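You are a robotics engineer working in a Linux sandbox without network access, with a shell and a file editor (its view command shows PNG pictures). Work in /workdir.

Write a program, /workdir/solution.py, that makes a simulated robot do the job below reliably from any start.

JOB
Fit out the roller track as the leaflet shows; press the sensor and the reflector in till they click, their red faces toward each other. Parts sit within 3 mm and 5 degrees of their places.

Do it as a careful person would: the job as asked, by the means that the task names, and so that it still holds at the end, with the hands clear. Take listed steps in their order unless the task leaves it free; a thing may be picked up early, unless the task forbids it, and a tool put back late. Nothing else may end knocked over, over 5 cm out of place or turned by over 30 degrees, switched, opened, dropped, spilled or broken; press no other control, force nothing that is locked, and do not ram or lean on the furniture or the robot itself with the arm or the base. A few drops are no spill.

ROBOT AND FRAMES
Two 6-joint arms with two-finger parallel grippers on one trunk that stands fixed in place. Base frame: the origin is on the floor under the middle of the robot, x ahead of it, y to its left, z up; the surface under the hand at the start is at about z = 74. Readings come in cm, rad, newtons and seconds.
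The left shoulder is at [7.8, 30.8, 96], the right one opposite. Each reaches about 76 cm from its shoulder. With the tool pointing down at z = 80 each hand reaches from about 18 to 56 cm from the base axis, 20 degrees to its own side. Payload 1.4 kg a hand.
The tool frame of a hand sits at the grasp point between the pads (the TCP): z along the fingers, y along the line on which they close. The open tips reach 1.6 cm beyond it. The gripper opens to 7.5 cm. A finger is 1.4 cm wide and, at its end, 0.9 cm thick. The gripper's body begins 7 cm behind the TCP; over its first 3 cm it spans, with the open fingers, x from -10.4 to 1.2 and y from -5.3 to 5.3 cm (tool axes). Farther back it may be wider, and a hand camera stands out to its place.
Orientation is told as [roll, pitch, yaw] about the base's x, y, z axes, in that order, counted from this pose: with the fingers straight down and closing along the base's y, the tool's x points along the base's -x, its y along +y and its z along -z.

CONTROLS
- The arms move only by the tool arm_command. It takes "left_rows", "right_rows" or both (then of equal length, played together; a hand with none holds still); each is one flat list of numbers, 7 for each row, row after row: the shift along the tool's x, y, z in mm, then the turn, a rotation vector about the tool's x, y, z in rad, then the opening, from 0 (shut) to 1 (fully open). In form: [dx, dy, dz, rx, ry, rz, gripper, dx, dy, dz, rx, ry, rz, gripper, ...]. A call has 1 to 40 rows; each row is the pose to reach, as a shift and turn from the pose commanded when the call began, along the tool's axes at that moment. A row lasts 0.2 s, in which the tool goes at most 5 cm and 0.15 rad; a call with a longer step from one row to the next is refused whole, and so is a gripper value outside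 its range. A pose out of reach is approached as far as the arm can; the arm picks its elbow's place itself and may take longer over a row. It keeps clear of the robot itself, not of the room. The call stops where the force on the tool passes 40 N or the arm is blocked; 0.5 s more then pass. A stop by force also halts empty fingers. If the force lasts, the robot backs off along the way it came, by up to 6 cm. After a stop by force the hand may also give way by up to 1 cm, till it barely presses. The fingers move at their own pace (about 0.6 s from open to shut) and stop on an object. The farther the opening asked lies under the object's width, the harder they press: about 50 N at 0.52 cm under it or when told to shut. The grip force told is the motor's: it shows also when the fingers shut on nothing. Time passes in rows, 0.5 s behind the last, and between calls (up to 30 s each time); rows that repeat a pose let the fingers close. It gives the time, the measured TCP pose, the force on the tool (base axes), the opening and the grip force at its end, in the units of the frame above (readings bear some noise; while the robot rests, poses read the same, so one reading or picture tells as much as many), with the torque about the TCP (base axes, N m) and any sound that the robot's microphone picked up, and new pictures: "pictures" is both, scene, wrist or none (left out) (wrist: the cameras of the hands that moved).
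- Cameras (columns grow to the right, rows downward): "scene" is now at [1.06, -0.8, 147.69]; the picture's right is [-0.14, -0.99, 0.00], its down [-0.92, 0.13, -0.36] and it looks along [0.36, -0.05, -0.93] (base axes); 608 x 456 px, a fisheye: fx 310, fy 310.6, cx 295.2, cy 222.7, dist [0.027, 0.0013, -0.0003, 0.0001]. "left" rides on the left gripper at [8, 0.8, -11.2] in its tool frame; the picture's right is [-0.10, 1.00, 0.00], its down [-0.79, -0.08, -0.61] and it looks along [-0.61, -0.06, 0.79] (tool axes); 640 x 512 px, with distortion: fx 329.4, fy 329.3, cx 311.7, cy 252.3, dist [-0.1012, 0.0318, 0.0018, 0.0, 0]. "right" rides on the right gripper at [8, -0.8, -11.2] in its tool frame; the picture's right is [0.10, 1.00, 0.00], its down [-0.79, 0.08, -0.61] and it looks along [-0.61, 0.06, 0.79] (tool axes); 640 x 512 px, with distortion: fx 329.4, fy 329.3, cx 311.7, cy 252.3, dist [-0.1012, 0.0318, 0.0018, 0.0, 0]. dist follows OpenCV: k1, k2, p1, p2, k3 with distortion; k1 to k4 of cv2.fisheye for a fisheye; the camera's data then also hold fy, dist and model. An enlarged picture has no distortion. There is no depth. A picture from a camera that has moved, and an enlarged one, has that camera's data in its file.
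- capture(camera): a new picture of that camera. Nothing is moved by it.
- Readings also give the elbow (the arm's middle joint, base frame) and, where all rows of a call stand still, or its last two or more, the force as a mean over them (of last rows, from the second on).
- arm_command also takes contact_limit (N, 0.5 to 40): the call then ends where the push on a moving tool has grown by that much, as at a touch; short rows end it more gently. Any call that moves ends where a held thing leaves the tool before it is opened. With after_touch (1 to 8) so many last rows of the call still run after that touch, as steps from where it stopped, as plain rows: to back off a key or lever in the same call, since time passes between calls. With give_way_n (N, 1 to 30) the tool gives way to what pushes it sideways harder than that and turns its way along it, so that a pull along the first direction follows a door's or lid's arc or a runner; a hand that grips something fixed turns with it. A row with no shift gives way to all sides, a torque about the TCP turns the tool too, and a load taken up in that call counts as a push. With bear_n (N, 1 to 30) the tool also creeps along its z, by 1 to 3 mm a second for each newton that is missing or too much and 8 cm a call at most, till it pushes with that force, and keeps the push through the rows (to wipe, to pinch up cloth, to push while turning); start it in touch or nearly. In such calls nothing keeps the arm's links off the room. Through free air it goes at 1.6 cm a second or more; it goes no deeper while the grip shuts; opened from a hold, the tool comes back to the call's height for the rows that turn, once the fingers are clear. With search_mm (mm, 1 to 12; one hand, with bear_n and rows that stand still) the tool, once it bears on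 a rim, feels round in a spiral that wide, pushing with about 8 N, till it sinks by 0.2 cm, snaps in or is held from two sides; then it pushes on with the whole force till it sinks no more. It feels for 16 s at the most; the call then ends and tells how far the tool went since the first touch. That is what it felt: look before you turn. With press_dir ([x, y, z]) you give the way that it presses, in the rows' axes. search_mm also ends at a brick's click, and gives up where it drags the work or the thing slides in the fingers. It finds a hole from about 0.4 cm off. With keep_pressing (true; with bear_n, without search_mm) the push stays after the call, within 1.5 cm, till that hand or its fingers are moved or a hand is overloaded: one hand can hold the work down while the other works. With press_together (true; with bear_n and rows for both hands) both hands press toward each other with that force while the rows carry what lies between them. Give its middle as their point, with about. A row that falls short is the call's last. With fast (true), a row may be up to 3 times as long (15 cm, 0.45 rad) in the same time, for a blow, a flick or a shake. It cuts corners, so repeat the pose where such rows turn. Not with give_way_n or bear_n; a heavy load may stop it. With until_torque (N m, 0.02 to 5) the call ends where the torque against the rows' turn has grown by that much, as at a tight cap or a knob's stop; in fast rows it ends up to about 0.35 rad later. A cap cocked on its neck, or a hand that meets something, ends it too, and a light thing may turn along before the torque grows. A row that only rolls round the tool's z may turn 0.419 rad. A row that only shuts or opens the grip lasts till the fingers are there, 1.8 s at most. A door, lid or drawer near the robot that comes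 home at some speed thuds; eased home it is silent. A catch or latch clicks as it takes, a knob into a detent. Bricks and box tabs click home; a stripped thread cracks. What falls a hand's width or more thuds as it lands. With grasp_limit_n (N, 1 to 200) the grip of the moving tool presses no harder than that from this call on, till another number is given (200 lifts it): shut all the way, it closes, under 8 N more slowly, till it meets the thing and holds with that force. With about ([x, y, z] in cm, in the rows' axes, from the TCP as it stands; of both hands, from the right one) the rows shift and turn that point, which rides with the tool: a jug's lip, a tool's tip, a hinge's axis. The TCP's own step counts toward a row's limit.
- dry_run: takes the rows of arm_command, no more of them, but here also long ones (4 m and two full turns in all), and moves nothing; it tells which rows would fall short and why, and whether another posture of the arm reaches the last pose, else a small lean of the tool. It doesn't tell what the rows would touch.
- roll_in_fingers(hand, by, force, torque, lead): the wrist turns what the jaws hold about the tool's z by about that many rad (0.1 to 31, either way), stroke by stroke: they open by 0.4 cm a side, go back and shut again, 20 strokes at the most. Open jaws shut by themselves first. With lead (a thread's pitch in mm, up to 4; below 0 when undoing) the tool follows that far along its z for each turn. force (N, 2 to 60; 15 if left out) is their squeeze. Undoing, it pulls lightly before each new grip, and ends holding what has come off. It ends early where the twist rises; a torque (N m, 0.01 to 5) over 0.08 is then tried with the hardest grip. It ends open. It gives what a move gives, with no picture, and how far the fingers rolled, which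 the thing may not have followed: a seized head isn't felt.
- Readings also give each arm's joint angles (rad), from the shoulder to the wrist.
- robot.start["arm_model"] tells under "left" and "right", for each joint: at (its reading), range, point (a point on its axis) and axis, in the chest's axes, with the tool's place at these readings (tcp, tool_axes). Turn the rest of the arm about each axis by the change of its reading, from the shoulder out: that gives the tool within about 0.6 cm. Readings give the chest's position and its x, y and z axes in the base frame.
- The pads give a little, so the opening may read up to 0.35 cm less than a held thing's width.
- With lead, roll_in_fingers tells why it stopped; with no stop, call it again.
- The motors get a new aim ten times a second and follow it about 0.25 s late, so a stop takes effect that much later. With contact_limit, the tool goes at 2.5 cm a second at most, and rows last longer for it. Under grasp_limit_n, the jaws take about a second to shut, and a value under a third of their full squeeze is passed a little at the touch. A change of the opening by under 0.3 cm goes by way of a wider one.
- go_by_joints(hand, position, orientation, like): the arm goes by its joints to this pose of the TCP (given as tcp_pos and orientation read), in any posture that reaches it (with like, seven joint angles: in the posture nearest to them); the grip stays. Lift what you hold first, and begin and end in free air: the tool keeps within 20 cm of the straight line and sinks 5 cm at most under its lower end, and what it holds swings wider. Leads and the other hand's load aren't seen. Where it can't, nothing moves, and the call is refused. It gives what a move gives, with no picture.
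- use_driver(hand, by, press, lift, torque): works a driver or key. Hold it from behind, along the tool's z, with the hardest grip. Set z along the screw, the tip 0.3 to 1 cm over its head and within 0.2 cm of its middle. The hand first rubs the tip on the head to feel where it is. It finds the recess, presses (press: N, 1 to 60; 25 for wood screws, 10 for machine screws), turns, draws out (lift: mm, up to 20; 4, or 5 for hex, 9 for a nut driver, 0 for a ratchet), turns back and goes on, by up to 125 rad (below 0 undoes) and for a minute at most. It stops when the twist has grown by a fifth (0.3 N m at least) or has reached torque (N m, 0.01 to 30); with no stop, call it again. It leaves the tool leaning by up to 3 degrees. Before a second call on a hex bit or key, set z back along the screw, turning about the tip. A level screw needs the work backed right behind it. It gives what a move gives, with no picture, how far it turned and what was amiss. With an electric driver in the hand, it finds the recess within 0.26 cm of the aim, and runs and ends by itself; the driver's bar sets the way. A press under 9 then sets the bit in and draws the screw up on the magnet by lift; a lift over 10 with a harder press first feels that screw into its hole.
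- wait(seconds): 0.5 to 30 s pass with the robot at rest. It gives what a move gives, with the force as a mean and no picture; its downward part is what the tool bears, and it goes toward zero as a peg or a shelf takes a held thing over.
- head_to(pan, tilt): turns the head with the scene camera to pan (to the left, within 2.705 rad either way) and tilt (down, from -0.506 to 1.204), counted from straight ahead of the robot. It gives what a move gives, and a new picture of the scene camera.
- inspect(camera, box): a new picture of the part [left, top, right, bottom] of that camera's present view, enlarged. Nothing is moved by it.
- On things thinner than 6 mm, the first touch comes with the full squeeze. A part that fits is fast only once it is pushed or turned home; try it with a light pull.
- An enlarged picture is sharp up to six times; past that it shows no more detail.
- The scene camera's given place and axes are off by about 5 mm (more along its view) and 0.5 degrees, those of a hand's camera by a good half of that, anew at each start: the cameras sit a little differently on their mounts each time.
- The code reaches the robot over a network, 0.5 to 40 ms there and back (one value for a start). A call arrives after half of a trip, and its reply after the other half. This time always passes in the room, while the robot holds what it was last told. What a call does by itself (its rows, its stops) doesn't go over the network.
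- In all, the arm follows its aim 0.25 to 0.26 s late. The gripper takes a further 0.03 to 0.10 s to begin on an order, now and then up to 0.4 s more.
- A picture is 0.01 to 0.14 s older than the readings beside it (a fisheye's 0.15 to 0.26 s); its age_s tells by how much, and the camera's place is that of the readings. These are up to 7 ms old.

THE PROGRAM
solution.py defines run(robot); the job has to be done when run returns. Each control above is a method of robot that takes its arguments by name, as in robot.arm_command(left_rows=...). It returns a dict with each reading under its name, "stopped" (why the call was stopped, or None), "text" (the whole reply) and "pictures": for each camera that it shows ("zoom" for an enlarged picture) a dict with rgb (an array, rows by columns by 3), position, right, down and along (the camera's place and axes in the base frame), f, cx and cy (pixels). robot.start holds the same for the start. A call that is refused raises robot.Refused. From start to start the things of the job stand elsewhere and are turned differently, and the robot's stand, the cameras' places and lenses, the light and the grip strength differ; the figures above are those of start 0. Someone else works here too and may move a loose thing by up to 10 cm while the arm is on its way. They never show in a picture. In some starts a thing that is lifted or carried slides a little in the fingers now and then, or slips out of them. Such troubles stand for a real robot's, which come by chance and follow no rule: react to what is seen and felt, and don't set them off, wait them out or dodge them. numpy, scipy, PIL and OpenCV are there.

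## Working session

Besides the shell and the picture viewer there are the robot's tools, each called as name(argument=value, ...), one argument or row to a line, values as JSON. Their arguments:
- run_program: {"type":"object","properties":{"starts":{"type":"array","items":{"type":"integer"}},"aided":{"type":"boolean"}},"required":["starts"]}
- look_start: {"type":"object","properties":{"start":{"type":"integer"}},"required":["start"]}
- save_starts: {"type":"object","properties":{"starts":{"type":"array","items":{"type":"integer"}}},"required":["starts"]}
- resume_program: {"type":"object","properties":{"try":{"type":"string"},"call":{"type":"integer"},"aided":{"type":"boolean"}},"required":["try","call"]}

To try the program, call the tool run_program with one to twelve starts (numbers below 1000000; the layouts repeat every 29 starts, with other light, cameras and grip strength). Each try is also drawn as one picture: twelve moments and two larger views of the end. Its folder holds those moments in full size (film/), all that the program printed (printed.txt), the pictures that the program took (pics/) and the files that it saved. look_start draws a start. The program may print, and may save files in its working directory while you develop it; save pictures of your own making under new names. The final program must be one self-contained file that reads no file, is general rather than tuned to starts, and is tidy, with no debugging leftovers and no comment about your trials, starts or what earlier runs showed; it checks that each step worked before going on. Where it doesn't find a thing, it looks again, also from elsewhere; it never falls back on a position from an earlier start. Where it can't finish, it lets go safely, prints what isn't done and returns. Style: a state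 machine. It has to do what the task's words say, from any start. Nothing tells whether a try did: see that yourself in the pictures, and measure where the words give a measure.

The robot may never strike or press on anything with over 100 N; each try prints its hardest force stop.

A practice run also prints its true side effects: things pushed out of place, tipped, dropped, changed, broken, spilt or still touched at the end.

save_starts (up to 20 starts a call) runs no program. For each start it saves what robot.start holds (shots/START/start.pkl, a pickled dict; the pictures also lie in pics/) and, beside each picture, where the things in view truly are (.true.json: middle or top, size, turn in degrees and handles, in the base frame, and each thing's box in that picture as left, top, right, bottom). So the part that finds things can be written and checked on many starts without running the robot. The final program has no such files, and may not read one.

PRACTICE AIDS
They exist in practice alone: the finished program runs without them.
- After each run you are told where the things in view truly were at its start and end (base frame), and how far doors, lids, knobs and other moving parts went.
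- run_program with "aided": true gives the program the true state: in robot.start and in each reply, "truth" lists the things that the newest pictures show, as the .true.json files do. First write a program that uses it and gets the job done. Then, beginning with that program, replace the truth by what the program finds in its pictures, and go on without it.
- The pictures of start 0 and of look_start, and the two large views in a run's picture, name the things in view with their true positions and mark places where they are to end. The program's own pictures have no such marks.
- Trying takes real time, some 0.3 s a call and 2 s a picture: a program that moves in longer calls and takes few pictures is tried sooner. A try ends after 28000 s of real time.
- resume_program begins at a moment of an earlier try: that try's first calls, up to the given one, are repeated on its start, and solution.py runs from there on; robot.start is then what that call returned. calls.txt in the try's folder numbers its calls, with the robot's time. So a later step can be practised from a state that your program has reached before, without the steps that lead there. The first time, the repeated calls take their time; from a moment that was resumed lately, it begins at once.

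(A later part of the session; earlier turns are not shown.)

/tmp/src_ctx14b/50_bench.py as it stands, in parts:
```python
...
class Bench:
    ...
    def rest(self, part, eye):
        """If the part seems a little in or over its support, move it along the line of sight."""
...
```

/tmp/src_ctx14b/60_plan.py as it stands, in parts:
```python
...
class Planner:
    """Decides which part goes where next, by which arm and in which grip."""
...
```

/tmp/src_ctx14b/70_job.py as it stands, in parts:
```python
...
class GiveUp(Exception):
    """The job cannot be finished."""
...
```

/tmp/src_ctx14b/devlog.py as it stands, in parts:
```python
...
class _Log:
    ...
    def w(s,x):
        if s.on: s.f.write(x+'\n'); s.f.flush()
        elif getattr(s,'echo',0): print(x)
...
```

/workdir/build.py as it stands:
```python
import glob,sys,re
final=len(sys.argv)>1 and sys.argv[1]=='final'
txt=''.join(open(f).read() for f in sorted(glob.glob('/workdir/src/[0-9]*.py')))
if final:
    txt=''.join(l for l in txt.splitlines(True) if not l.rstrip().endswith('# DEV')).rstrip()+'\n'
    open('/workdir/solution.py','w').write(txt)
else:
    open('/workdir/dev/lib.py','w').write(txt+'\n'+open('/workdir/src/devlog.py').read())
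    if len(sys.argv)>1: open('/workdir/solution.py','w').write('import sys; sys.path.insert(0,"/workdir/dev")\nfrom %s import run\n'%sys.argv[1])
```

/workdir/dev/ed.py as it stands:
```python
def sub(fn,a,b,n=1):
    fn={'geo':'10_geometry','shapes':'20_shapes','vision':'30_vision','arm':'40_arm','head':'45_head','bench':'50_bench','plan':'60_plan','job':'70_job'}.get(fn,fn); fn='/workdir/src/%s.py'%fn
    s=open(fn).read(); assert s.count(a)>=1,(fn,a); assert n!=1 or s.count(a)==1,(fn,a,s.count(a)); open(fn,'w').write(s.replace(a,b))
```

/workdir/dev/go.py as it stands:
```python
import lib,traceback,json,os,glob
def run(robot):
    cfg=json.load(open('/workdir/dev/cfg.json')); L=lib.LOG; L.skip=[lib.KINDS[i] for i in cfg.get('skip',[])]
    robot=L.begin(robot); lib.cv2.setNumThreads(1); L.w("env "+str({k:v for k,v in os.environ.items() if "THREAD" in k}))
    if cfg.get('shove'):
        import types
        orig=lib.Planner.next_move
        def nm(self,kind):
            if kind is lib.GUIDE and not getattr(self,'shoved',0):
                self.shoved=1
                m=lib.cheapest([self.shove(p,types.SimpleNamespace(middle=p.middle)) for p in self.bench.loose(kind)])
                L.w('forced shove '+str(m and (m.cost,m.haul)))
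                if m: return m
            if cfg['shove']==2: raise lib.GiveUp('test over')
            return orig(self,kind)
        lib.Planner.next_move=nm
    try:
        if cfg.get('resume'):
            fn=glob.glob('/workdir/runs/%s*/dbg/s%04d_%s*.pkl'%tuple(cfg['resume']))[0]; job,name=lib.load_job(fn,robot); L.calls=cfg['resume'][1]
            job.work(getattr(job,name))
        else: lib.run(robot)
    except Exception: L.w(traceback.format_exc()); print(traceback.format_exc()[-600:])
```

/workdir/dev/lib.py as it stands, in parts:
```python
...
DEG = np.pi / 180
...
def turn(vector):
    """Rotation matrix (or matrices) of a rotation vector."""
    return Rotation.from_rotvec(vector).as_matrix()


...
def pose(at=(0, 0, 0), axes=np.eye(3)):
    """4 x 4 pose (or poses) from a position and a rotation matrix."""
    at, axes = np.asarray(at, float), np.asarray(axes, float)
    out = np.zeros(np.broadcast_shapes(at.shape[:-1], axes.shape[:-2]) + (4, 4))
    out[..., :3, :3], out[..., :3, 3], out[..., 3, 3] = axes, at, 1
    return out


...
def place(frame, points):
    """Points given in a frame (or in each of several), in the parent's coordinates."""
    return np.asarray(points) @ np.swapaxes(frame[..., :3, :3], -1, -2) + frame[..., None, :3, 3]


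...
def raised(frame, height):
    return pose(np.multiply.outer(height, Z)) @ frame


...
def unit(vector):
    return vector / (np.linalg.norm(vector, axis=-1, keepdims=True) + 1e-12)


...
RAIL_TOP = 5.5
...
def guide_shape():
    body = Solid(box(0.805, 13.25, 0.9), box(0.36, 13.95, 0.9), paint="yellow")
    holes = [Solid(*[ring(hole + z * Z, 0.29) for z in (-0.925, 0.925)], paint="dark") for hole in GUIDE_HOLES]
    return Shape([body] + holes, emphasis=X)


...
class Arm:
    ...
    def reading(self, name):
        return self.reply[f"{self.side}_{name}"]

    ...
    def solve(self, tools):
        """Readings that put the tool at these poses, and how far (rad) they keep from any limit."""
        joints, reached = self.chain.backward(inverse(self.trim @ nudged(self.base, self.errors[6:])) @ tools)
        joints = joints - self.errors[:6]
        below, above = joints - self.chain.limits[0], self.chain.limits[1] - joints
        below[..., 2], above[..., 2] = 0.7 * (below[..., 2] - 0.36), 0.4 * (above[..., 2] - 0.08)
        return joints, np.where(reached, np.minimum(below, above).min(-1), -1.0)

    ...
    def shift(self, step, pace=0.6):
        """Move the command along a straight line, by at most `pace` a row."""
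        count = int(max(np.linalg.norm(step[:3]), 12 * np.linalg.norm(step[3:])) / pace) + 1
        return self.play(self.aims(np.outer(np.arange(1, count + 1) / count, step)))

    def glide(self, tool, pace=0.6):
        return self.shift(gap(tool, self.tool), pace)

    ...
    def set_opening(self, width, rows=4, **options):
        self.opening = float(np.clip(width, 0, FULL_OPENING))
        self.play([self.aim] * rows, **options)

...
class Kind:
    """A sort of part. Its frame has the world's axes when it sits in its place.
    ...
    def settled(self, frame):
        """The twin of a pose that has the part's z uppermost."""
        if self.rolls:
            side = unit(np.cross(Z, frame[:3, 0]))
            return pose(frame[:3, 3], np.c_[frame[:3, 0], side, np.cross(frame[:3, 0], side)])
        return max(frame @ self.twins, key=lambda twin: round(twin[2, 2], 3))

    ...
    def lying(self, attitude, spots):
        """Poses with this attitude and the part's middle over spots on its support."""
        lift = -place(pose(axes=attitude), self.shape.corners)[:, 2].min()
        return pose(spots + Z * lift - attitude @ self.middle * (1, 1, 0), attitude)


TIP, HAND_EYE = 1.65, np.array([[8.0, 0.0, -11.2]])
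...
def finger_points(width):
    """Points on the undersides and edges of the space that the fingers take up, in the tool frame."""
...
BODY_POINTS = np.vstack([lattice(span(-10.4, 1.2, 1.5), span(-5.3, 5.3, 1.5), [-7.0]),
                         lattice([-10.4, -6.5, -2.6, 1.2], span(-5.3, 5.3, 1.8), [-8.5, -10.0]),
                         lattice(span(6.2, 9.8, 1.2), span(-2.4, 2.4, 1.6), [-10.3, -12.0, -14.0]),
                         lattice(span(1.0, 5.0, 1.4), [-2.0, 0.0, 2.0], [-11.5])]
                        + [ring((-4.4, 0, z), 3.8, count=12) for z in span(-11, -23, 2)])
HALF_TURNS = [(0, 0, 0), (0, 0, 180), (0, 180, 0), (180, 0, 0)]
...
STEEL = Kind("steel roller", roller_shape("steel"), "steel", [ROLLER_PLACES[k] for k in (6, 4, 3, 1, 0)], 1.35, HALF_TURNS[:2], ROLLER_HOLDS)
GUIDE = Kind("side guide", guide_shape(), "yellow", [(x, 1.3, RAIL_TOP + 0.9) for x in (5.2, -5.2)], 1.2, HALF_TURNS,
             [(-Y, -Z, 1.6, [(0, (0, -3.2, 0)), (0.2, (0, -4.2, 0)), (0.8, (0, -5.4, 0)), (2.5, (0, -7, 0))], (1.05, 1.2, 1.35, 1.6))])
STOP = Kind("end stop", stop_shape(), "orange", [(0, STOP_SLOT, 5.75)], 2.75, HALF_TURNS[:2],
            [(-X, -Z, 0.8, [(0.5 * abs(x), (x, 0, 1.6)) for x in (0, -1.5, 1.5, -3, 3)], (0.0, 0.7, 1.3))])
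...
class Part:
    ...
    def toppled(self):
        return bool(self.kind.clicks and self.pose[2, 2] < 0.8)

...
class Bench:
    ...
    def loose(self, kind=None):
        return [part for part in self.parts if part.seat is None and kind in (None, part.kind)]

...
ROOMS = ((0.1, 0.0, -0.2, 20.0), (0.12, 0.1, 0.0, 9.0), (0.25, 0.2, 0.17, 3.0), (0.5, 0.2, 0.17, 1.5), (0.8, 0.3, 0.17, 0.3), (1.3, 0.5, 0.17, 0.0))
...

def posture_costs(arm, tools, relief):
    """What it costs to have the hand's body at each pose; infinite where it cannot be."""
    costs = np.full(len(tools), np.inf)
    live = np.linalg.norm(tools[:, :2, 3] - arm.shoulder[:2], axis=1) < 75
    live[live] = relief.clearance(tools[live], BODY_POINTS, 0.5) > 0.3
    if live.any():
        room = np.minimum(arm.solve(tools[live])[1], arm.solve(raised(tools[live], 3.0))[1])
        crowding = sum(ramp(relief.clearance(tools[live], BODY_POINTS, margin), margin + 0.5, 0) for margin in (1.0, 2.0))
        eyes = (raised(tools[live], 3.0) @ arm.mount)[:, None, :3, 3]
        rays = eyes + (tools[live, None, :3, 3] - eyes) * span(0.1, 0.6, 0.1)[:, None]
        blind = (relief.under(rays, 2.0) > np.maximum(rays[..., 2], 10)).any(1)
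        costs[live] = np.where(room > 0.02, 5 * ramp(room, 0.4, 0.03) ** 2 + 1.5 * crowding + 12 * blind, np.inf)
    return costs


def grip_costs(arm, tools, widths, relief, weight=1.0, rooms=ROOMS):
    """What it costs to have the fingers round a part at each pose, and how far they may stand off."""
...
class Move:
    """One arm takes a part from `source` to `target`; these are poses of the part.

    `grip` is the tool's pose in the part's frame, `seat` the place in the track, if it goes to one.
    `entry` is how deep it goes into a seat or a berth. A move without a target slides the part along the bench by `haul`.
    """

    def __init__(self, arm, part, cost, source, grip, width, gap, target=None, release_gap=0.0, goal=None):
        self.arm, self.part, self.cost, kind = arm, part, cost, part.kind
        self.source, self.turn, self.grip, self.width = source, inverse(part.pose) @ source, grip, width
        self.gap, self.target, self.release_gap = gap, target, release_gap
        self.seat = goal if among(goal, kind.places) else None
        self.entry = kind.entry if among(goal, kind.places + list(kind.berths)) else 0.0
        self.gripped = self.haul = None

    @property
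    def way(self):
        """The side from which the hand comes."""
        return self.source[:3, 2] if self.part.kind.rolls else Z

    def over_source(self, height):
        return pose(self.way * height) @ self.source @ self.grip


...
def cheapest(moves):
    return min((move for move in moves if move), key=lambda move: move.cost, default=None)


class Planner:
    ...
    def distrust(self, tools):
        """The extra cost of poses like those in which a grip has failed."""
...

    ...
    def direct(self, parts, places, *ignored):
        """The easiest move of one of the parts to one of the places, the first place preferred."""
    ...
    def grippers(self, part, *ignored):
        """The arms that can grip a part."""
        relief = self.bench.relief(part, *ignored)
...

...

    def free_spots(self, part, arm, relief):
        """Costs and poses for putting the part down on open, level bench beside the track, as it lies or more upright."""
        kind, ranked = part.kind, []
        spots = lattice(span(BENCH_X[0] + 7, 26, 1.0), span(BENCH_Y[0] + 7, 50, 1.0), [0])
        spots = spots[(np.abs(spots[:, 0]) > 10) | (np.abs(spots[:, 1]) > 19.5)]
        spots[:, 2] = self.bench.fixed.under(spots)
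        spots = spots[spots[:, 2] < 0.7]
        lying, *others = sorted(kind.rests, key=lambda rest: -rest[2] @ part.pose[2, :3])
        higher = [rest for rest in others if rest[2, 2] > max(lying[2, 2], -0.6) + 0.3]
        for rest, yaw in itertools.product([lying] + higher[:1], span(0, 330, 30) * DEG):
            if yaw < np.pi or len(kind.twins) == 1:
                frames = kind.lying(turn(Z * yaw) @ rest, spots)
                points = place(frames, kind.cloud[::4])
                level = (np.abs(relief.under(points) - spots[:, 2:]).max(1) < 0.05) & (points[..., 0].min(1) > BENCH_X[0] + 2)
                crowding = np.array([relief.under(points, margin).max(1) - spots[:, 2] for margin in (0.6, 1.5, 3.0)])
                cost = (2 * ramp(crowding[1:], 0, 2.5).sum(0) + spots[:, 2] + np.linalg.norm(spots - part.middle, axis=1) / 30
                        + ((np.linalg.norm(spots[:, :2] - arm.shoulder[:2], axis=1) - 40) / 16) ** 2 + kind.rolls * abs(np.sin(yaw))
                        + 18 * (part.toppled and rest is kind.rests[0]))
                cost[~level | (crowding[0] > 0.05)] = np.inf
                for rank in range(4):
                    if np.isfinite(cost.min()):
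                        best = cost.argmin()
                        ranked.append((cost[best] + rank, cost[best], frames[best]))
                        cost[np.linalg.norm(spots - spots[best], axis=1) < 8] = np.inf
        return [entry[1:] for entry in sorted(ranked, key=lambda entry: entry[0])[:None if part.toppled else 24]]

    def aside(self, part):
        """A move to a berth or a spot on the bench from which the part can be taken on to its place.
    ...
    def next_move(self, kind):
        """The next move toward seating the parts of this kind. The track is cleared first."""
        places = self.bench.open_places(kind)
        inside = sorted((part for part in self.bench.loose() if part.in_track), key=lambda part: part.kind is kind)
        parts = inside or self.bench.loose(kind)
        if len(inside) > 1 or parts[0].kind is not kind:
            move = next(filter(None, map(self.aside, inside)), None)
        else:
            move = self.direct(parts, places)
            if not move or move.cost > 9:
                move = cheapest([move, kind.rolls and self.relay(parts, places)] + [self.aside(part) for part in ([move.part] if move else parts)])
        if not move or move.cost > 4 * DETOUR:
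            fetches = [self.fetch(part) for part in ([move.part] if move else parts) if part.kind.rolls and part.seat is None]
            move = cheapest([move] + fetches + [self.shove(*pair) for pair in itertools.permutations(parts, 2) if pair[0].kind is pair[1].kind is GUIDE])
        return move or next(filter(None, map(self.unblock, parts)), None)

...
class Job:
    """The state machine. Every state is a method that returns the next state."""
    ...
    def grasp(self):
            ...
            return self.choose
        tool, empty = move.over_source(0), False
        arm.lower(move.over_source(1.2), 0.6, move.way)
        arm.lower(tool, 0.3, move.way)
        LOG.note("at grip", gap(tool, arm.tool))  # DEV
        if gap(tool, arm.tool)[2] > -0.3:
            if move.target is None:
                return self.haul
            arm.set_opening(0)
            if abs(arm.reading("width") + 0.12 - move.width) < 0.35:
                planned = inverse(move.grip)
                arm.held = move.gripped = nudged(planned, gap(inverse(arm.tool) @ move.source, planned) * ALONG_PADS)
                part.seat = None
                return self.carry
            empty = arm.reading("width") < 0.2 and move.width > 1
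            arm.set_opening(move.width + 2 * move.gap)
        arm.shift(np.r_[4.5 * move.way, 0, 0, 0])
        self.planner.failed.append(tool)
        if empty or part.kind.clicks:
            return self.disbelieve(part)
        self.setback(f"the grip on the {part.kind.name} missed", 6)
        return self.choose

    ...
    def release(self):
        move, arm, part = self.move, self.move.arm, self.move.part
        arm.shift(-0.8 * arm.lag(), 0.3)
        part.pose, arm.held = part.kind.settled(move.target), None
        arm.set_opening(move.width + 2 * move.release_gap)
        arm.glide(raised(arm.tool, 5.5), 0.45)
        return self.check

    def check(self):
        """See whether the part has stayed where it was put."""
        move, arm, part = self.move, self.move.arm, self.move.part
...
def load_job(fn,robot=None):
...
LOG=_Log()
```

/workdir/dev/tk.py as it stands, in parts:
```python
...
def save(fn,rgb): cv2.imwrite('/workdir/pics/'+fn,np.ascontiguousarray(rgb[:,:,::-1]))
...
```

```bash
cd /workdir && cat src/30_vision.py | sed -n 1,400p | grep -n "^def \|^class \|    def " ; grep -n "^def fit(" -A75 src/30_vision.py
```

```text
4:def camera_pose(picture):
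9:def lens(picture, rays):
25:def sample(image, pixels, how=cv2.INTER_LINEAR, outside=0.0):
33:def ramp(values, zero, one):
37:def mosaic(wide, pieces, f=1300.0):
57:def doubled(normals):
62:class View:
65:    def __init__(self, picture, camera, tint=(1, 1, 1)):
80:    def rays(self, top, bottom, left, right):
85:    def eye(self):
88:    def project(self, points):
94:    def block(self, things):
117:    def explain(self, shapes, faces):
134:    def novelty(self, pixels, normals):
139:    def shows(self, points, slack=0.4):
143:    def edge_normals(self, points, directions):
148:    def edges_near(self, pixels, normals, reach):
163:    def grain(self, blur):
173:    def measure_tint(self, otherwise):
179:    def paint(self, name):
204:class Fit:
207:    def __init__(self, frame, covariance, edges=0.0, paint=0.0, share=0.0):
212:    def merit(self):
216:def fit(view, shape, start, covariance, reaches=(6, 4, 3, 2, 2), expected=None):
247:def all_round(pixels, normals, matched, counted):
257:def paint_match(view, shape, frame):
272:def outline_scores(view, grain, shape, frames):
289:def best_apart(shape, frames, scores, count, distance):
301:def fit_widely(view, shape, expected, covariance, tries=2400, count=6):
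325:def fit_either(view, shape, beliefs, tries=2400):
340:def search(view, shape, spots, attitudes, count, middle=np.zeros(3), step=0.3):
216:def fit(view, shape, start, covariance, reaches=(6, 4, 3, 2, 2), expected=None):
217-    """Draw a shape's edges onto those of the picture, with a prior about `expected`."""
218-    frame, prior = start, np.linalg.inv(covariance)
219-    expected = start if expected is None else expected
220-    firmness, eye, seen = prior, np.full(3, np.inf), None
221-    for reach in reaches:
222-        if np.linalg.norm(local(frame, view.eye) - eye) > 0.4:
223-            eye = local(frame, view.eye)
224-            seen = shape.edges_seen(eye)
225-        index = seen[view.shows(place(frame, shape.points[seen]))]
226-        if len(index) < 8:
227-            return Fit(start, covariance)
228-        pixels, normals = view.edge_normals(place(frame, shape.points[index]), shape.directions[index] @ frame[:3, :3].T)
229-        offsets, contrast = view.edges_near(pixels, normals, reach)
230-        targets = pixels + offsets[:, None] * normals
231-        weights = shape.weights[index] * contrast**2 / (contrast**2 + 25)
232-        for _ in range(3):
233-            points = place(frame, shape.points[index])
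234-            pixels, depth = view.project(points)
235-            misses = ((targets - pixels) * normals).sum(1)
236-            pull = np.c_[normals * view.f, -((pixels - view.centre) * normals).sum(1)] @ view.camera[:3, :3].T / depth[:, None]
237-            jacobian = np.c_[pull, np.cross(points - frame[:3, 3], pull)]
238-            robust = weights / (1 + (misses / (0.25 * reach)) ** 2) / (0.6 * reach) ** 2
239-            firmness = jacobian.T @ (robust[:, None] * jacobian) + prior
240-            frame = nudged(frame, np.linalg.solve(firmness, jacobian.T @ (robust * misses) + prior @ gap(expected, frame)))
241-    counted = shape.weights[index] * view.novelty(pixels, normals)
242-    matched = counted * contrast**2 / (contrast**2 + 12) * np.exp(-0.5 * (misses / 0.9) ** 2)
243-    return Fit(frame, np.linalg.inv(firmness), all_round(pixels, normals, matched, counted),
244-               max(paint_match(view, shape, frame), view.least_paint), shape.weights[index].sum() / shape.weights[seen].sum())
245-
246-
247-def all_round(pixels, normals, matched, counted):
248-    """The share of edges that match, counting for less if one of the four sides has none."""
249-    outward = pixels - pixels.mean(0)
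250-    normals = normals * np.sign((normals * outward).sum(1, keepdims=True) + 1e-9)
251-    along, across = np.linalg.eigh(outward.T @ outward)[1].T
252-    side = np.round(np.arctan2(normals @ across, normals @ along) / (np.pi / 2)).astype(int) % 4
253-    shares = (np.bincount(side, matched, 4) + 0.6) / (np.bincount(side, counted, 4) + 2)
254-    return np.sqrt(matched.sum() / (counted.sum() + 8) * np.sqrt(np.prod(np.sort(shares)[:2])))
255-
256-
257-def paint_match(view, shape, frame):
258-    """How well the picture has the shape's colours where its faces would be."""
259-    if not len(shape.spots):
260-        return 1.0
261-    index = shape.spots_seen(local(frame, view.eye))
262-    index = index[view.shows(place(frame, shape.spots[index]))]
263-    pixels = view.project(place(frame, shape.spots[index]))[0]
264-    match, total = 0.0, 1e-6
265-    for name in np.unique(shape.paints[index]):
266-        values = sample(view.paint(name), pixels[shape.paints[index] == name])
267-        weight = np.sqrt(len(values))
268-        match, total = match + weight * values.mean(), total + weight
269-    return match / total
270-
271-
272-def outline_scores(view, grain, shape, frames):
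273-    """How well the picture's edges agree with the shape at each of some nearby poses."""
274-    middle = frames[len(frames) // 2]
275-    index = shape.edges_seen(local(middle, view.eye))
276-    ticks = np.cumsum(shape.weights[index])
277-    index = index[np.searchsorted(ticks, np.linspace(0.5, ticks[-1] - 0.5, int(min(48 + ticks[-1] / 6, ticks[-1]))))]
278-    normals = view.edge_normals(place(middle, shape.points[index]), shape.directions[index] @ middle[:3, :3].T)[1]
279-    into = (inverse(view.camera) @ frames).astype(np.float32)
280-    points = np.c_[shape.points[index], np.ones(len(index))].T.astype(np.float32)
281-    x, y, depth = (into[:, row] @ points for row in range(3))
282-    scale = view.f / np.maximum(depth, 0.5)
283-    u, v = x * scale + float(view.centre[0]), y * scale + float(view.centre[1])
284-    shown = cv2.remap(view.nearness, u, v, cv2.INTER_NEAREST, borderValue=9) * (depth - 0.4) < 1
285-    agreement = cv2.remap(grain, u, v, cv2.INTER_NEAREST) * shown[..., None]
286-    return agreement.reshape(len(frames), -1) @ doubled(normals).ravel() / (shown.sum(1) + 0.3 * len(index))
287-
288-
289-def best_apart(shape, frames, scores, count, distance):
290-    """The best of the poses, leaving out those that put the shape about where a better one does."""
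291-    order = np.argsort(-scores)[:150 * count]
```

```bash
cd /workdir && cp -r src /tmp/src_ctx15a && cd dev && cat > e1.py <<'E'
from ed import sub
sub('bench','''        return max(frame @ self.twins, key=lambda twin: round(twin[2, 2], 3))''','''        return max(frame @ self.twins, key=lambda twin: twin[2, 2] > -0.7)''')
sub('bench','''"""The twin of a pose that has the part's z uppermost."""''','''"""The twin of a pose that is not upside down."""''')
sub('bench','''GUIDE = Kind("side guide", guide_shape(), "yellow", [(x, 1.3, RAIL_TOP + 0.9) for x in (5.2, -5.2)], 1.2, HALF_TURNS,
             [(-Y, -Z, 1.6, [(0, (0, -3.2, 0)), (0.2, (0, -4.2, 0)), (0.8, (0, -5.4, 0)), (2.5, (0, -7, 0))], (1.05, 1.2, 1.35, 1.6))])
''','''GUIDE_WIDTH, GUIDE_HEIGHT = 1.6, 1.8
GUIDE_HOLDS = [(-Y, -Z, GUIDE_WIDTH, [(0, (0, -3.2, 0)), (0.2, (0, -4.2, 0)), (0.8, (0, -5.4, 0)), (2.5, (0, -7, 0))], (1.05, 1.2, 1.35, 1.6)),
               (-Y, -X, GUIDE_HEIGHT, [(1, (0, -3.2, 0)), (3.5, (0, -7, 0))], (1.2, 1.6))]
GUIDE = Kind("side guide", guide_shape(), "yellow", [(x, 1.3, RAIL_TOP + 0.9) for x in (5.2, -5.2)], 1.2, HALF_TURNS, GUIDE_HOLDS)
''')
sub('bench','''        return bool(self.kind.clicks and self.pose[2, 2] < 0.8)''','''        return bool(self.pose[2, 2] < 0.7 + 0.1 * self.kind.clicks)''')
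sub('plan','''

def posture_costs(''','''BRIM_GRIPS = np.array([pose((0, y, 0), np.c_[-Y, -Z, -X] * (1, -1, 1)) @ pose(-Z * (TIP + 0.42)) for y in (-3, 0, -6)])


def posture_costs(''')
sub('plan','''    `entry` is how deep it goes into a seat or a berth. A move without a target slides the part along the bench by `haul`.
''','''    `entry` is how deep it goes into a seat or a berth. A move without a target slides the part along the bench by `haul`.
    Where the part is to tip over toward the hand, the hand draws back by `retreat` on letting go.
''')
sub('plan','''self.gripped = self.haul = None''','''self.gripped = self.haul = self.retreat = None''')
sub('plan','''    def free_spots(self''','''    def roll_over(self, part):
        """A guide that lies on its side is taken by its brim and stood on an edge, past its point of balance."""
        relief, sources, moves = self.bench.relief(part), part.pose @ GUIDE.twins, []
        for arm in self.arms:
            ends = [(cost, GUIDE.lying(frame[:3, :3] @ turn(Y * roll * DEG), frame[:3, 3] - Z * GUIDE_WIDTH / 2) @ twin)
                    for cost, frame in self.free_spots(part, arm, relief) if frame[2, 2] < 0.5 for roll in (-55, 55) for twin in GUIDE.twins]
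            for rank, grip in enumerate(BRIM_GRIPS if ends else ()):
                costs, gaps = grip_costs(arm, sources @ grip, np.full(4, GUIDE_HEIGHT), relief, rooms=ROOMS[2:])
                costs += self.distrust(sources @ grip) + rank
                tools = np.array([end for _, end in ends]) @ grip
                retreats = 0.7 * Z - 3 * unit(tools[:, :3, 2] * (1, 1, 0) + 1e-6)
                put_costs = np.array([cost for cost, _ in ends])
                for shifts in (0.7 * Z, retreats):
                    put_costs += grip_costs(arm, pose(shifts) @ tools, np.full(len(ends), GUIDE_HEIGHT), relief, 0.5, ROOMS[3:4])[0] / 2
                pick, put = costs.argmin(), put_costs.argmin()
                moves.append(Move(arm, part, costs[pick] + put_costs[put], sources[pick], grip, GUIDE_HEIGHT, gaps[pick], ends[put][1], 0.3))
                moves[-1].retreat = retreats[put]
        return cheapest(move for move in moves if np.isfinite(move.cost))

    def free_spots(self''')
sub('plan','''        else:
            move = self.direct(parts, places)
''','''        elif kind is GUIDE and all(part.toppled for part in parts):
            move = cheapest(map(self.roll_over, parts)) or cheapest(map(self.aside, parts))
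        else:
            move = self.direct(parts, places)
''')
sub('job','''        arm.set_opening(move.width + 2 * move.release_gap)
        arm.glide(raised(arm.tool, 5.5), 0.45)
        return self.check
''','''        arm.set_opening(move.width + 2 * move.release_gap)
        if move.retreat is not None:
            arm.shift(np.r_[move.retreat, 0, 0, 0], 0.2)
        arm.glide(raised(arm.tool, 5.5), 0.45)
        return self.check if move.retreat is None else self.survey
''')
sub('job','''            arm.set_opening(0)
            if abs(arm.reading("width") + 0.12 - move.width) < 0.35:
''','''            arm.set_opening(0)
            excess = arm.reading("width") + 0.12 - move.width
            if part.kind is GUIDE and not part.toppled and 0.13 < excess < 0.3:
                part.pose, part.seat = part.pose @ pose(axes=turn(Y * np.pi / 2)), None
                self.fallen.add(GUIDE)
            elif abs(excess) < 0.35:
''')
E
python e1.py && cd .. && python build.py && cd dev && cat > side_t.py <<'E'
from tk import *
import lib
lib.LOG.w=print
print(np.linalg.det(BRIM_GRIPS[:,:3,:3]), BRIM_GRIPS[0])
job,name=load_job('/workdir/runs/053_start369/dbg/s0466_choose.pkl')
p=job.bench.loose(GUIDE)[0]
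print(p.toppled,len(GUIDE.grips))
t=time.time(); m=job.planner.next_move(GUIDE); print(time.time()-t); lib.LOG.move(m)
print(m.target.round(2)); print((m.target@m.grip).round(2)); print(m.retreat, m.arm.solve(m.target@m.grip))
print(place(m.target@m.grip,finger_points(1.8))[:,2].min(), place(m.target,GUIDE.body)[:,2].min(),place(m.target@m.grip,BODY_POINTS)[:,2].min())
t=time.time(); m=job.planner.aside(p); print(time.time()-t); lib.LOG.move(m)
E
python side_t.py
```

```text
[1. 1. 1.] [[ 0.    0.   -1.    2.07]
 [-1.    0.    0.   -3.  ]
 [ 0.    1.    0.    0.  ]
 [ 0.    0.    0.    1.  ]]
True 334
24.583776712417603
  MOVE steel roller right from [0.0 -10.7 4.5] to [5.5 -31.6 1.1] ASIDE cost 12.0 tilt 15/15 spin 0 pad [0.0 0.0] depth 1.10 gap 0.50/1.30
[[  1.     0.     0.     5.54]
 [  0.     1.     0.   -31.55]
 [  0.     0.     1.     1.1 ]
 [  0.     0.     0.     1.  ]]
[[ -0.97   0.     0.26   5.26]
 [  0.     1.     0.   -31.55]
 [ -0.26   0.    -0.97   2.16]
 [  0.     0.     0.     1.  ]]
None (array([-0.05,  0.83,  1.55,  0.53,  1.58, -0.11]), array(0.57))
0.38756746396924835 0.20000000000000007 8.613416338818428
1.2703044414520264Traceback (most recent call last):
  File "/workdir/dev/side_t.py", line 11, in <module>
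    t=time.time(); m=job.planner.aside(p); print(time.time()-t); lib.LOG.move(m)
                                                                 ~~~~~~~~~~~~^^^
  File "/workdir/dev/lib.py", line 2310, in move
    t=m.source@m.grip; T=m.source if m.target is None else m.target; u=T@m.grip
      ^^^^^^^^
AttributeError: 'NoneType' object has no attribute 'source'
```

```bash
cd /workdir/dev && cat > side_t2.py <<'E'
from tk import *
import lib
lib.LOG.w=print
job,name=load_job('/workdir/runs/053_start369/dbg/s0466_choose.pkl')
p=job.bench.loose(GUIDE)[0]; P=job.planner; relief=job.bench.relief(p)
print([a.side for a in P.grippers(p)])
for arm in job.arms:
    t=time.time(); fs=P.free_spots(p,arm,relief); print(arm.side,len(fs),time.time()-t)
    for c,f in fs[:30]: print('  %.1f'%c,f[:3,3].round(1),f[:3,1].round(2),f[2,2].round(1))
    print(grip_costs(arm,p.pose@GUIDE.twins@BRIM_GRIPS[0],np.full(4,1.8),relief))
h=relief.heights; im=np.clip(h*40+ (h>0)*50,0,255).astype(np.uint8)[::-1,::-1]
save('show.png',cv2.cvtColor(cv2.resize(im,None,fx=.6,fy=.6),cv2.COLOR_GRAY2RGB))
E
python side_t2.py
```

```text
['right']
left 20 0.27573561668395996
  20.9 [ 1.6 46.   0.9] [-1.  0.  0.] 1.0
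  21.1 [11.4  7.2  0.9] [0. 1. 0.] 1.0
  22.2 [23.1 36.1  0.9] [-0.5   0.87  0.  ] 1.0
  22.3 [ -0.3 -26.6   0.9] [-0.87  0.5   0.  ] 1.0
  21.4 [10.4 46.   0.9] [-1.  0.  0.] 1.0
  22.5 [ -0.3 -27.6   0.9] [-0.87 -0.5   0.  ] 1.0
  21.6 [19.2 37.1  0.9] [0. 1. 0.] 1.0
  22.8 [24.1 35.1  0.9] [-0.5  -0.87  0.  ] 1.0
  22.1 [  1.6 -27.6   0.9] [-1.  0.  0.] 1.0
  22.1 [19.2 46.   0.9] [0. 1. 0.] 1.0
  23.3 [24.1 44.   0.9] [-0.5  -0.87  0.  ] 1.0
  23.9 [  8.5 -27.6   0.9] [-0.87  0.5   0.  ] 1.0
  22.5 [11.4 -1.7  0.9] [0. 1. 0.] 1.0
  25.0 [25.  44.   0.9] [-0.5   0.87  0.  ] 1.0
  24.2 [21.1 42.   0.9] [-0.87  0.5   0.  ] 1.0
  23.5 [ 1.6 21.2  0.9] [-1.  0.  0.] 1.0
  28.0 [ 16.3 -31.6   0.9] [-0.5   0.87  0.  ] 1.0
  29.1 [ 17.2 -26.6   0.9] [-0.87  0.5   0.  ] 1.0
  31.7 [ 21.1 -37.5   0.9] [-0.5  -0.87  0.  ] 1.0
  31.5 [ 22.1 -37.5   0.9] [-0.5   0.87  0.  ] 1.0
(array([inf, inf, inf, inf]), array([1.3, 0. , 0. , 1.3]))
right 20 0.22483110427856445
  18.1 [  1.6 -27.6   0.9] [-1.  0.  0.] 1.0
  18.7 [ -0.3 -28.6   0.9] [-0.87 -0.5   0.  ] 1.0
  18.8 [ -0.3 -26.6   0.9] [-0.87  0.5   0.  ] 1.0
  18.6 [  9.4 -29.6   0.9] [-1.  0.  0.] 1.0
  19.1 [  8.5 -27.6   0.9] [-0.87  0.5   0.  ] 1.0
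  20.9 [ 11.4 -19.6   0.9] [0. 1. 0.] 1.0
  21.2 [ 17.2 -33.5   0.9] [-0.5   0.87  0.  ] 1.0
  19.6 [ 17.2 -27.6   0.9] [-1.  0.  0.] 1.0
  21.3 [ 11.4 -10.7   0.9] [0. 1. 0.] 1.0
  22.9 [ 20.2 -38.5   0.9] [-0.5  -0.87  0.  ] 1.0
  22.0 [11.4  7.2  0.9] [0. 1. 0.] 1.0
  23.2 [ 24.1 -38.5   0.9] [-0.5   0.87  0.  ] 1.0
  22.2 [ 17.2 -34.5   0.9] [-0.87  0.5   0.  ] 1.0
  22.0 [11.4 -1.7  0.9] [0. 1. 0.] 1.0
  23.8 [ 18.2 -26.6   0.9] [-0.87  0.5   0.  ] 1.0
  25.9 [ 1.6 21.2  0.9] [-1.  0.  0.] 1.0
  30.4 [24.1 35.1  0.9] [-0.5  -0.87  0.  ] 1.0
  29.9 [22.1 35.1  0.9] [-0.5   0.87  0.  ] 1.0
  33.3 [23.1 43.   0.9] [-0.5  -0.87  0.  ] 1.0
  34.9 [25.  43.   0.9] [-0.5   0.87  0.  ] 1.0
(array([inf, inf, inf,  0.]), array([1.3, 0. , 0. , 1.3]))
```

View /workdir/pics/show.png

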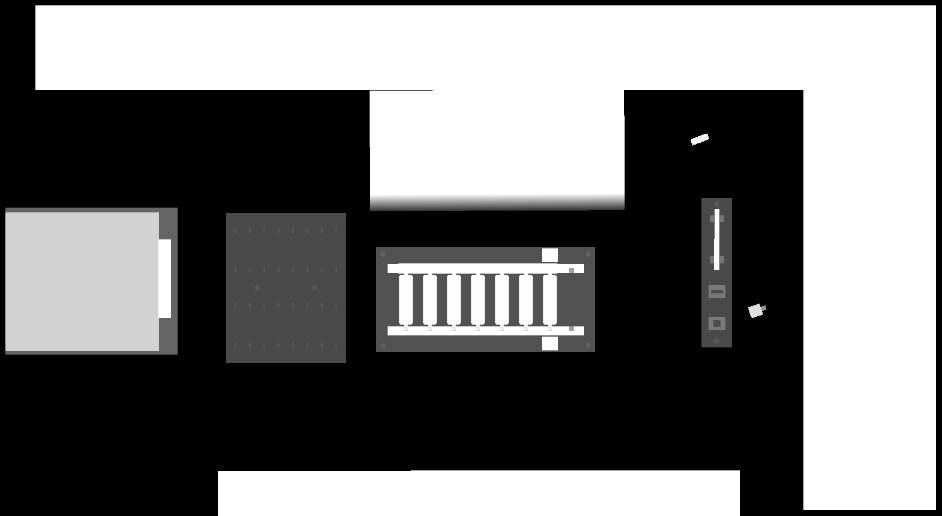

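```bash
cd /workdir/dev && cat > e1.py <<'E'
from ed import sub
sub('plan','''key=lambda rest: -rest[2] @ part.pose[2, :3])''','''key=lambda rest: -(rest[2] @ kind.twins[:, :3, :3] @ part.pose[2, :3]).max())''')
E
python e1.py && cd .. && python build.py && cd dev && python side_t.py
```

```text
[1. 1. 1.] [[ 0.    0.   -1.    2.07]
 [-1.    0.    0.   -3.  ]
 [ 0.    1.    0.    0.  ]
 [ 0.    0.    0.    1.  ]]
True 334
1.0017998218536377
  MOVE side guide right from [2.6 -24.5 0.8] to [-0.3 -26.6 1.2] ASIDE cost 6.1 tilt 0/55 spin 0 pad [nan nan] depth nan gap 1.30/0.30
[[ -0.41   0.87   0.29  -0.31]
 [ -0.71  -0.5    0.5  -26.58]
 [  0.57   0.     0.82   1.2 ]
 [  0.     0.     0.     1.  ]]
[[ -0.87   0.29   0.41  -6.35]
 [  0.5    0.5    0.71 -25.05]
 [ -0.     0.82  -0.57   2.39]
 [  0.     0.     0.     1.  ]]
[-1.5 -2.6  0.7] (array([-0.32,  0.73,  2.24, -0.07,  0.67,  0.28]), array(0.29))
-0.013222664444282106 0.004999999999999227 2.064798314095013
1.5666956901550293
  MOVE side guide right from [2.6 -24.5 0.8] to [1.6 -27.6 0.8] ASIDE cost 47.7 tilt 0/0 spin 0 pad [nan nan] depth nan gap 1.30/1.30/workdir/dev/lib.py:2311: RuntimeWarning: invalid value encountered in scalar divide
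  g=m.grip; d=(m.part.kind.middle[2]-g[2,3])/g[2,2]
```

```bash
cd /workdir/dev && python - <<'E'
s=open('go.py').read()
hook='''    if cfg.get('roll'):
        import numpy as np
        from lib import pose,turn,X,Y,Z,DEG,GUIDE,grip_costs,ROOMS,Move,unit,TIP
        orig=lib.Planner.next_move
        def lay(self,part):
            relief,sources,moves=self.bench.relief(part),part.pose@GUIDE.twins,[]
            for arm in self.arms:
                ends=[(c,GUIDE.lying(f[:3,:3]@turn(Y*r*DEG),f[:3,3]-Z*.9)@tw) for c,f in self.free_spots(part,arm,relief) for r in (-54,54) for tw in GUIDE.twins]
                for y in (-3,0,-6):
                    grip=pose((0,y,0),np.c_[-Y,np.cross(-Z,-Y),-Z])@pose(-Z*(TIP+.48))
                    costs,gaps=grip_costs(arm,sources@grip,np.full(4,1.6),relief,rooms=ROOMS[2:])
                    tools=np.array([e for _,e in ends])@grip; ret=.7*Z-3*unit(tools[:,:3,2]*(1,1,0)+1e-6); pc=np.array([c for c,_ in ends])
                    for sh in (.7*Z,ret): pc+=grip_costs(arm,pose(sh)@tools,np.full(len(ends),1.6),relief,.5,ROOMS[3:4])[0]/2
                    a,b=costs.argmin(),pc.argmin()
                    moves.append(Move(arm,part,costs[a]+pc[b],sources[a],grip,1.6,gaps[a],ends[b][1],.3)); moves[-1].retreat=ret[b]
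            return lib.cheapest(m for m in moves if np.isfinite(m.cost))
        def nm(self,kind):
            if kind is GUIDE and len(self.bench.loose(kind))==1:
                p=self.bench.loose(kind)[0]; L.w('ROLLTEST toppled=%s merit %.2f'%(p.toppled,p.merit))
                if not p.toppled and getattr(self,'laid',0)<cfg['roll']:
                    self.laid=getattr(self,'laid',0)+1; JOB[0].fallen.add(GUIDE)
                    m=lay(self,p); L.w('ROLLTEST lay '+str(m and m.cost))
                    if m: return m
            if kind is not GUIDE and kind.name=='end stop': raise lib.GiveUp('test over')
            return orig(self,kind)
        lib.Planner.next_move=nm
        JOB=[]; init=lib.Job.__init__
        def ji(self,r): init(self,r); JOB.append(self)
        lib.Job.__init__=ji
'''
s=s.replace("    try:\n        if cfg.get('resume')",hook+"    try:\n        if cfg.get('resume')")
open('go.py','w').write(s)
E
echo '{"skip":[0,1],"roll":2}' > cfg.json; cd ..; grep -n "g=m.grip" src/* dev/*.py | head; python build.py go
```

```text
src/devlog.py:53:        g=m.grip; d=(m.part.kind.middle[2]-g[2,3])/g[2,2]
dev/lib.py:2311:        g=m.grip; d=(m.part.kind.middle[2]-g[2,3])/g[2,2]
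```

run_program(
  starts=[369,2],
)

```text
start 369: the program ran to its end; ended at 451 s after 223 calls; force stops 0; side effects: none; picture: runs/054_start369/film.png
truly, at the start (base frame, cm): steel roller middle [63.4, 26.9, 75.1], turned 86.0 degrees; steel roller middle [41.3, 43.0, 75.6], turned 171.0 degrees; brake roller middle [53.3, 22.6, 75.7], turned -17.0 degrees; steel roller middle [51.5, 46.2, 75.1], turned 86.0 degrees; steel roller middle [52.9, 39.2, 75.7], turned -90.0 degrees; brake roller middle [33.0, 16.7, 75.1], turned -2.0 degrees; steel roller middle [52.9, 34.4, 75.7], turned -90.0 degrees; side guide middle [57.4, -28.7, 74.9], turned 2.0 degrees; side guide middle [47.4, -34.2, 74.9], turned -3.0 degrees; end stop middle [54.7, -39.8, 77.6], turned -90.0 degrees; light sensor middle [43.0, -46.6, 76.1], turned 18.0 degrees; reflector middle [71.4, -36.9, 76.4], turned 111.0 degrees; blanking block middle [28.5, -65.0, 75.7], turned -90.0 degrees; solenoid valve middle [18.5, -65.0, 76.3], turned -90.0 degrees; solenoid valve middle [38.5, -69.0, 76.3], turned -90.0 degrees; solenoid valve middle [28.5, -73.0, 76.3], turned -90.0 degrees
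truly, at the end (base frame, cm): steel roller middle [63.4, 26.9, 75.1], turned 86.0 degrees; steel roller middle [41.3, 43.0, 75.6], turned 171.0 degrees; brake roller middle [53.3, 22.6, 75.7], turned -17.0 degrees; steel roller middle [51.5, 46.2, 75.1], turned 86.0 degrees; steel roller middle [52.9, 39.2, 75.7], turned -90.0 degrees; brake roller middle [33.0, 16.7, 75.1], turned -2.0 degrees; steel roller middle [52.9, 34.4, 75.7], turned -90.0 degrees; side guide middle [49.9, 0.1, 80.4], turned 90.0 degrees; side guide middle [39.5, 0.0, 80.4], turned 90.0 degrees; end stop middle [54.7, -39.8, 77.6], turned -90.0 degrees; light sensor middle [43.0, -46.6, 76.1], turned 18.0 degrees; reflector middle [71.4, -36.9, 76.4], turned 111.0 degrees; solenoid valve middle [18.5, -65.0, 76.3], turned -90.0 degrees; solenoid valve middle [18.5, -73.0, 76.3], turned -90.0 degrees; blanking block middle [28.5, -65.0, 75.7], turned -90.0 degrees; solenoid valve middle [28.5, -73.0, 76.3], turned -90.0 degrees
Giving up: test over.
Not fitted: 2 x brake roller, 5 x steel roller, 1 x end stop, 1 x sensor, 1 x reflector.

start 2: the program ran to its end; ended at 356 s after 172 calls; force stops 0; side effects: none; picture: runs/054_start2/film.png
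truly, at the start (base frame, cm): steel roller middle [50.9, 3.3, 75.9], turned 153.0 degrees; steel roller middle [55.7, 40.3, 75.1], turned 63.0 degrees; brake roller middle [66.7, 23.3, 75.1], turned 1.0 degrees; steel roller middle [45.4, 15.3, 75.1], turned -101.0 degrees; steel roller middle [42.4, 39.9, 75.1], turned -97.0 degrees; steel roller middle [57.9, -2.2, 75.9], turned -13.0 degrees; side guide middle [53.5, -31.1, 74.9], turned -1.0 degrees; side guide middle [55.4, -34.8, 74.9], turned -1.0 degrees; end stop middle [59.7, -44.8, 77.6], turned -90.0 degrees; light sensor middle [44.2, -53.1, 76.1], turned 59.0 degrees; reflector middle [49.5, -40.5, 76.4], turned 150.0 degrees; solenoid valve middle [23.5, -70.0, 76.3], turned -90.0 degrees; blanking block middle [33.5, -70.0, 75.7], turned -90.0 degrees; solenoid valve middle [23.5, -78.0, 76.3], turned -90.0 degrees; solenoid valve middle [33.5, -78.0, 76.3], turned -90.0 degrees; solenoid valve middle [43.5, -74.0, 76.3], turned -90.0 degrees
truly, at the end (base frame, cm): steel roller middle [44.7, 24.9, 75.7], turned 0.0 degrees; steel roller middle [55.7, 40.3, 75.1], turned 63.0 degrees; brake roller middle [66.7, 23.3, 75.1], turned 1.0 degrees; steel roller middle [45.4, 15.3, 75.1], turned -101.0 degrees; steel roller middle [42.4, 39.9, 75.1], turned -97.0 degrees; brake roller middle [53.3, 24.9, 75.7], turned -101.0 degrees; side guide middle [44.5, -4.9, 80.4], turned 90.0 degrees; side guide middle [54.9, -4.9, 80.4], turned 90.0 degrees; end stop middle [59.7, -44.8, 77.6], turned -90.0 degrees; light sensor middle [44.2, -53.1, 76.1], turned 59.0 degrees; reflector middle [49.5, -40.5, 76.4], turned 150.0 degrees; solenoid valve middle [23.5, -70.0, 76.3], turned -90.0 degrees;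 solenoid valve middle [23.5, -78.0, 76.3], turned -90.0 degrees; blanking block middle [33.5, -70.0, 75.7], turned -90.0 degrees; solenoid valve middle [33.5, -78.0, 76.3], turned -90.0 degrees
Giving up: test over.
Not fitted: 2 x brake roller, 5 x steel roller, 1 x end stop, 1 x sensor, 1 x reflector.
```

```bash
cd /workdir; for s in 369 2; do echo "#### $s"; grep -n "ROLLTEST\|MOVE\|SETBACK\|survey sid\|survey.*sid\|PRECAUTION ('" runs/054_start$s/log.txt | cut -c1-170; done
```

```text
#### 369
8:  f003 survey sid [12.6 -27.5 0.9] m0.80; bra [8.6 23.9 1.7] m0.77; sid [2.7 -32.9 1.0] m0.76; ste [8.2 40.5 1.7] m0.74; bra [-11.7 18.0 1.1] m0.66; end [10.0 -38.5 5.0
34:  MOVE side guide right from [12.6 -27.5 0.9] to [5.2 1.3 6.4] cost 1.8 tilt 22/22 spin 0 pad [0.0 -3.2] depth 1.35 gap 1.30/1.30
100:ROLLTEST toppled=False merit 0.76
101:ROLLTEST lay 3.1193192256952536
102:  MOVE side guide right from [2.7 -32.9 1.0] to [-0.3 -26.6 1.2] ASIDE cost 3.1 tilt 0/53 spin 0 pad [0.0 -6.0] depth 2.13 gap 1.30/0.30
158:  f038 survey sid [-0.1 -26.0 1.0] m0.83; bra [8.6 23.9 1.7] m0.77; ste [8.2 40.5 1.7] m0.74; bra [-11.7 18.0 1.1] m0.67; end [10.0 -38.5 5.0] m0.67; ste [8.2 35.7 1.
162:ROLLTEST toppled=False merit 0.83
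163:ROLLTEST lay 2.944156569422809
164:  MOVE side guide right from [-0.1 -26.0 1.0] to [-0.3 -26.6 1.2] ASIDE cost 2.9 tilt 0/53 spin 0 pad [0.0 -6.0] depth 2.13 gap 1.30/0.30
218:  f048 survey sid [-0.1 -26.0 1.0] m0.83; bra [8.6 23.9 1.7] m0.77; ste [8.2 40.5 1.7] m0.74; bra [-11.7 18.0 1.1] m0.67; end [10.0 -38.5 5.0] m0.67; ste [8.2 35.7 1.
222:ROLLTEST toppled=False merit 0.83
223:  MOVE side guide right from [-0.1 -26.0 1.0] to [-5.2 1.3 6.4] cost 0.7 tilt 0/0 spin 0 pad [0.0 -3.2] depth 1.05 gap 1.30/1.30
#### 2
8:  f003 survey sid [5.7 -28.6 0.9] m0.78; bra [3.6 31.1 1.7] m0.77; sid [3.8 -24.9 0.9] m0.74; end [10.0 -38.5 5.0] m0.71; ste [1.2 9.6 1.9] m0.71; ste [-4.4 21.6 1.2] m
30:  MOVE steel roller left from [1.2 9.6 1.9] to [-5.2 31.1 1.7] ASIDE cost 17.9 tilt 10/7 spin 6 pad [0.0 0.0] depth 1.25 gap 0.25/0.80
89:  MOVE side guide right from [3.8 -24.9 0.9] to [-5.2 1.3 6.4] cost 3.4 tilt 0/0 spin 0 pad [0.0 -3.2] depth 1.05 gap 0.50/1.30
157:ROLLTEST toppled=False merit 0.78
158:ROLLTEST lay None
159:  MOVE side guide right from [5.7 -28.6 0.9] to [5.2 1.3 6.4] cost 2.5 tilt 30/29 spin 0 pad [0.0 -3.2] depth 1.35 gap 1.30/1.30
```

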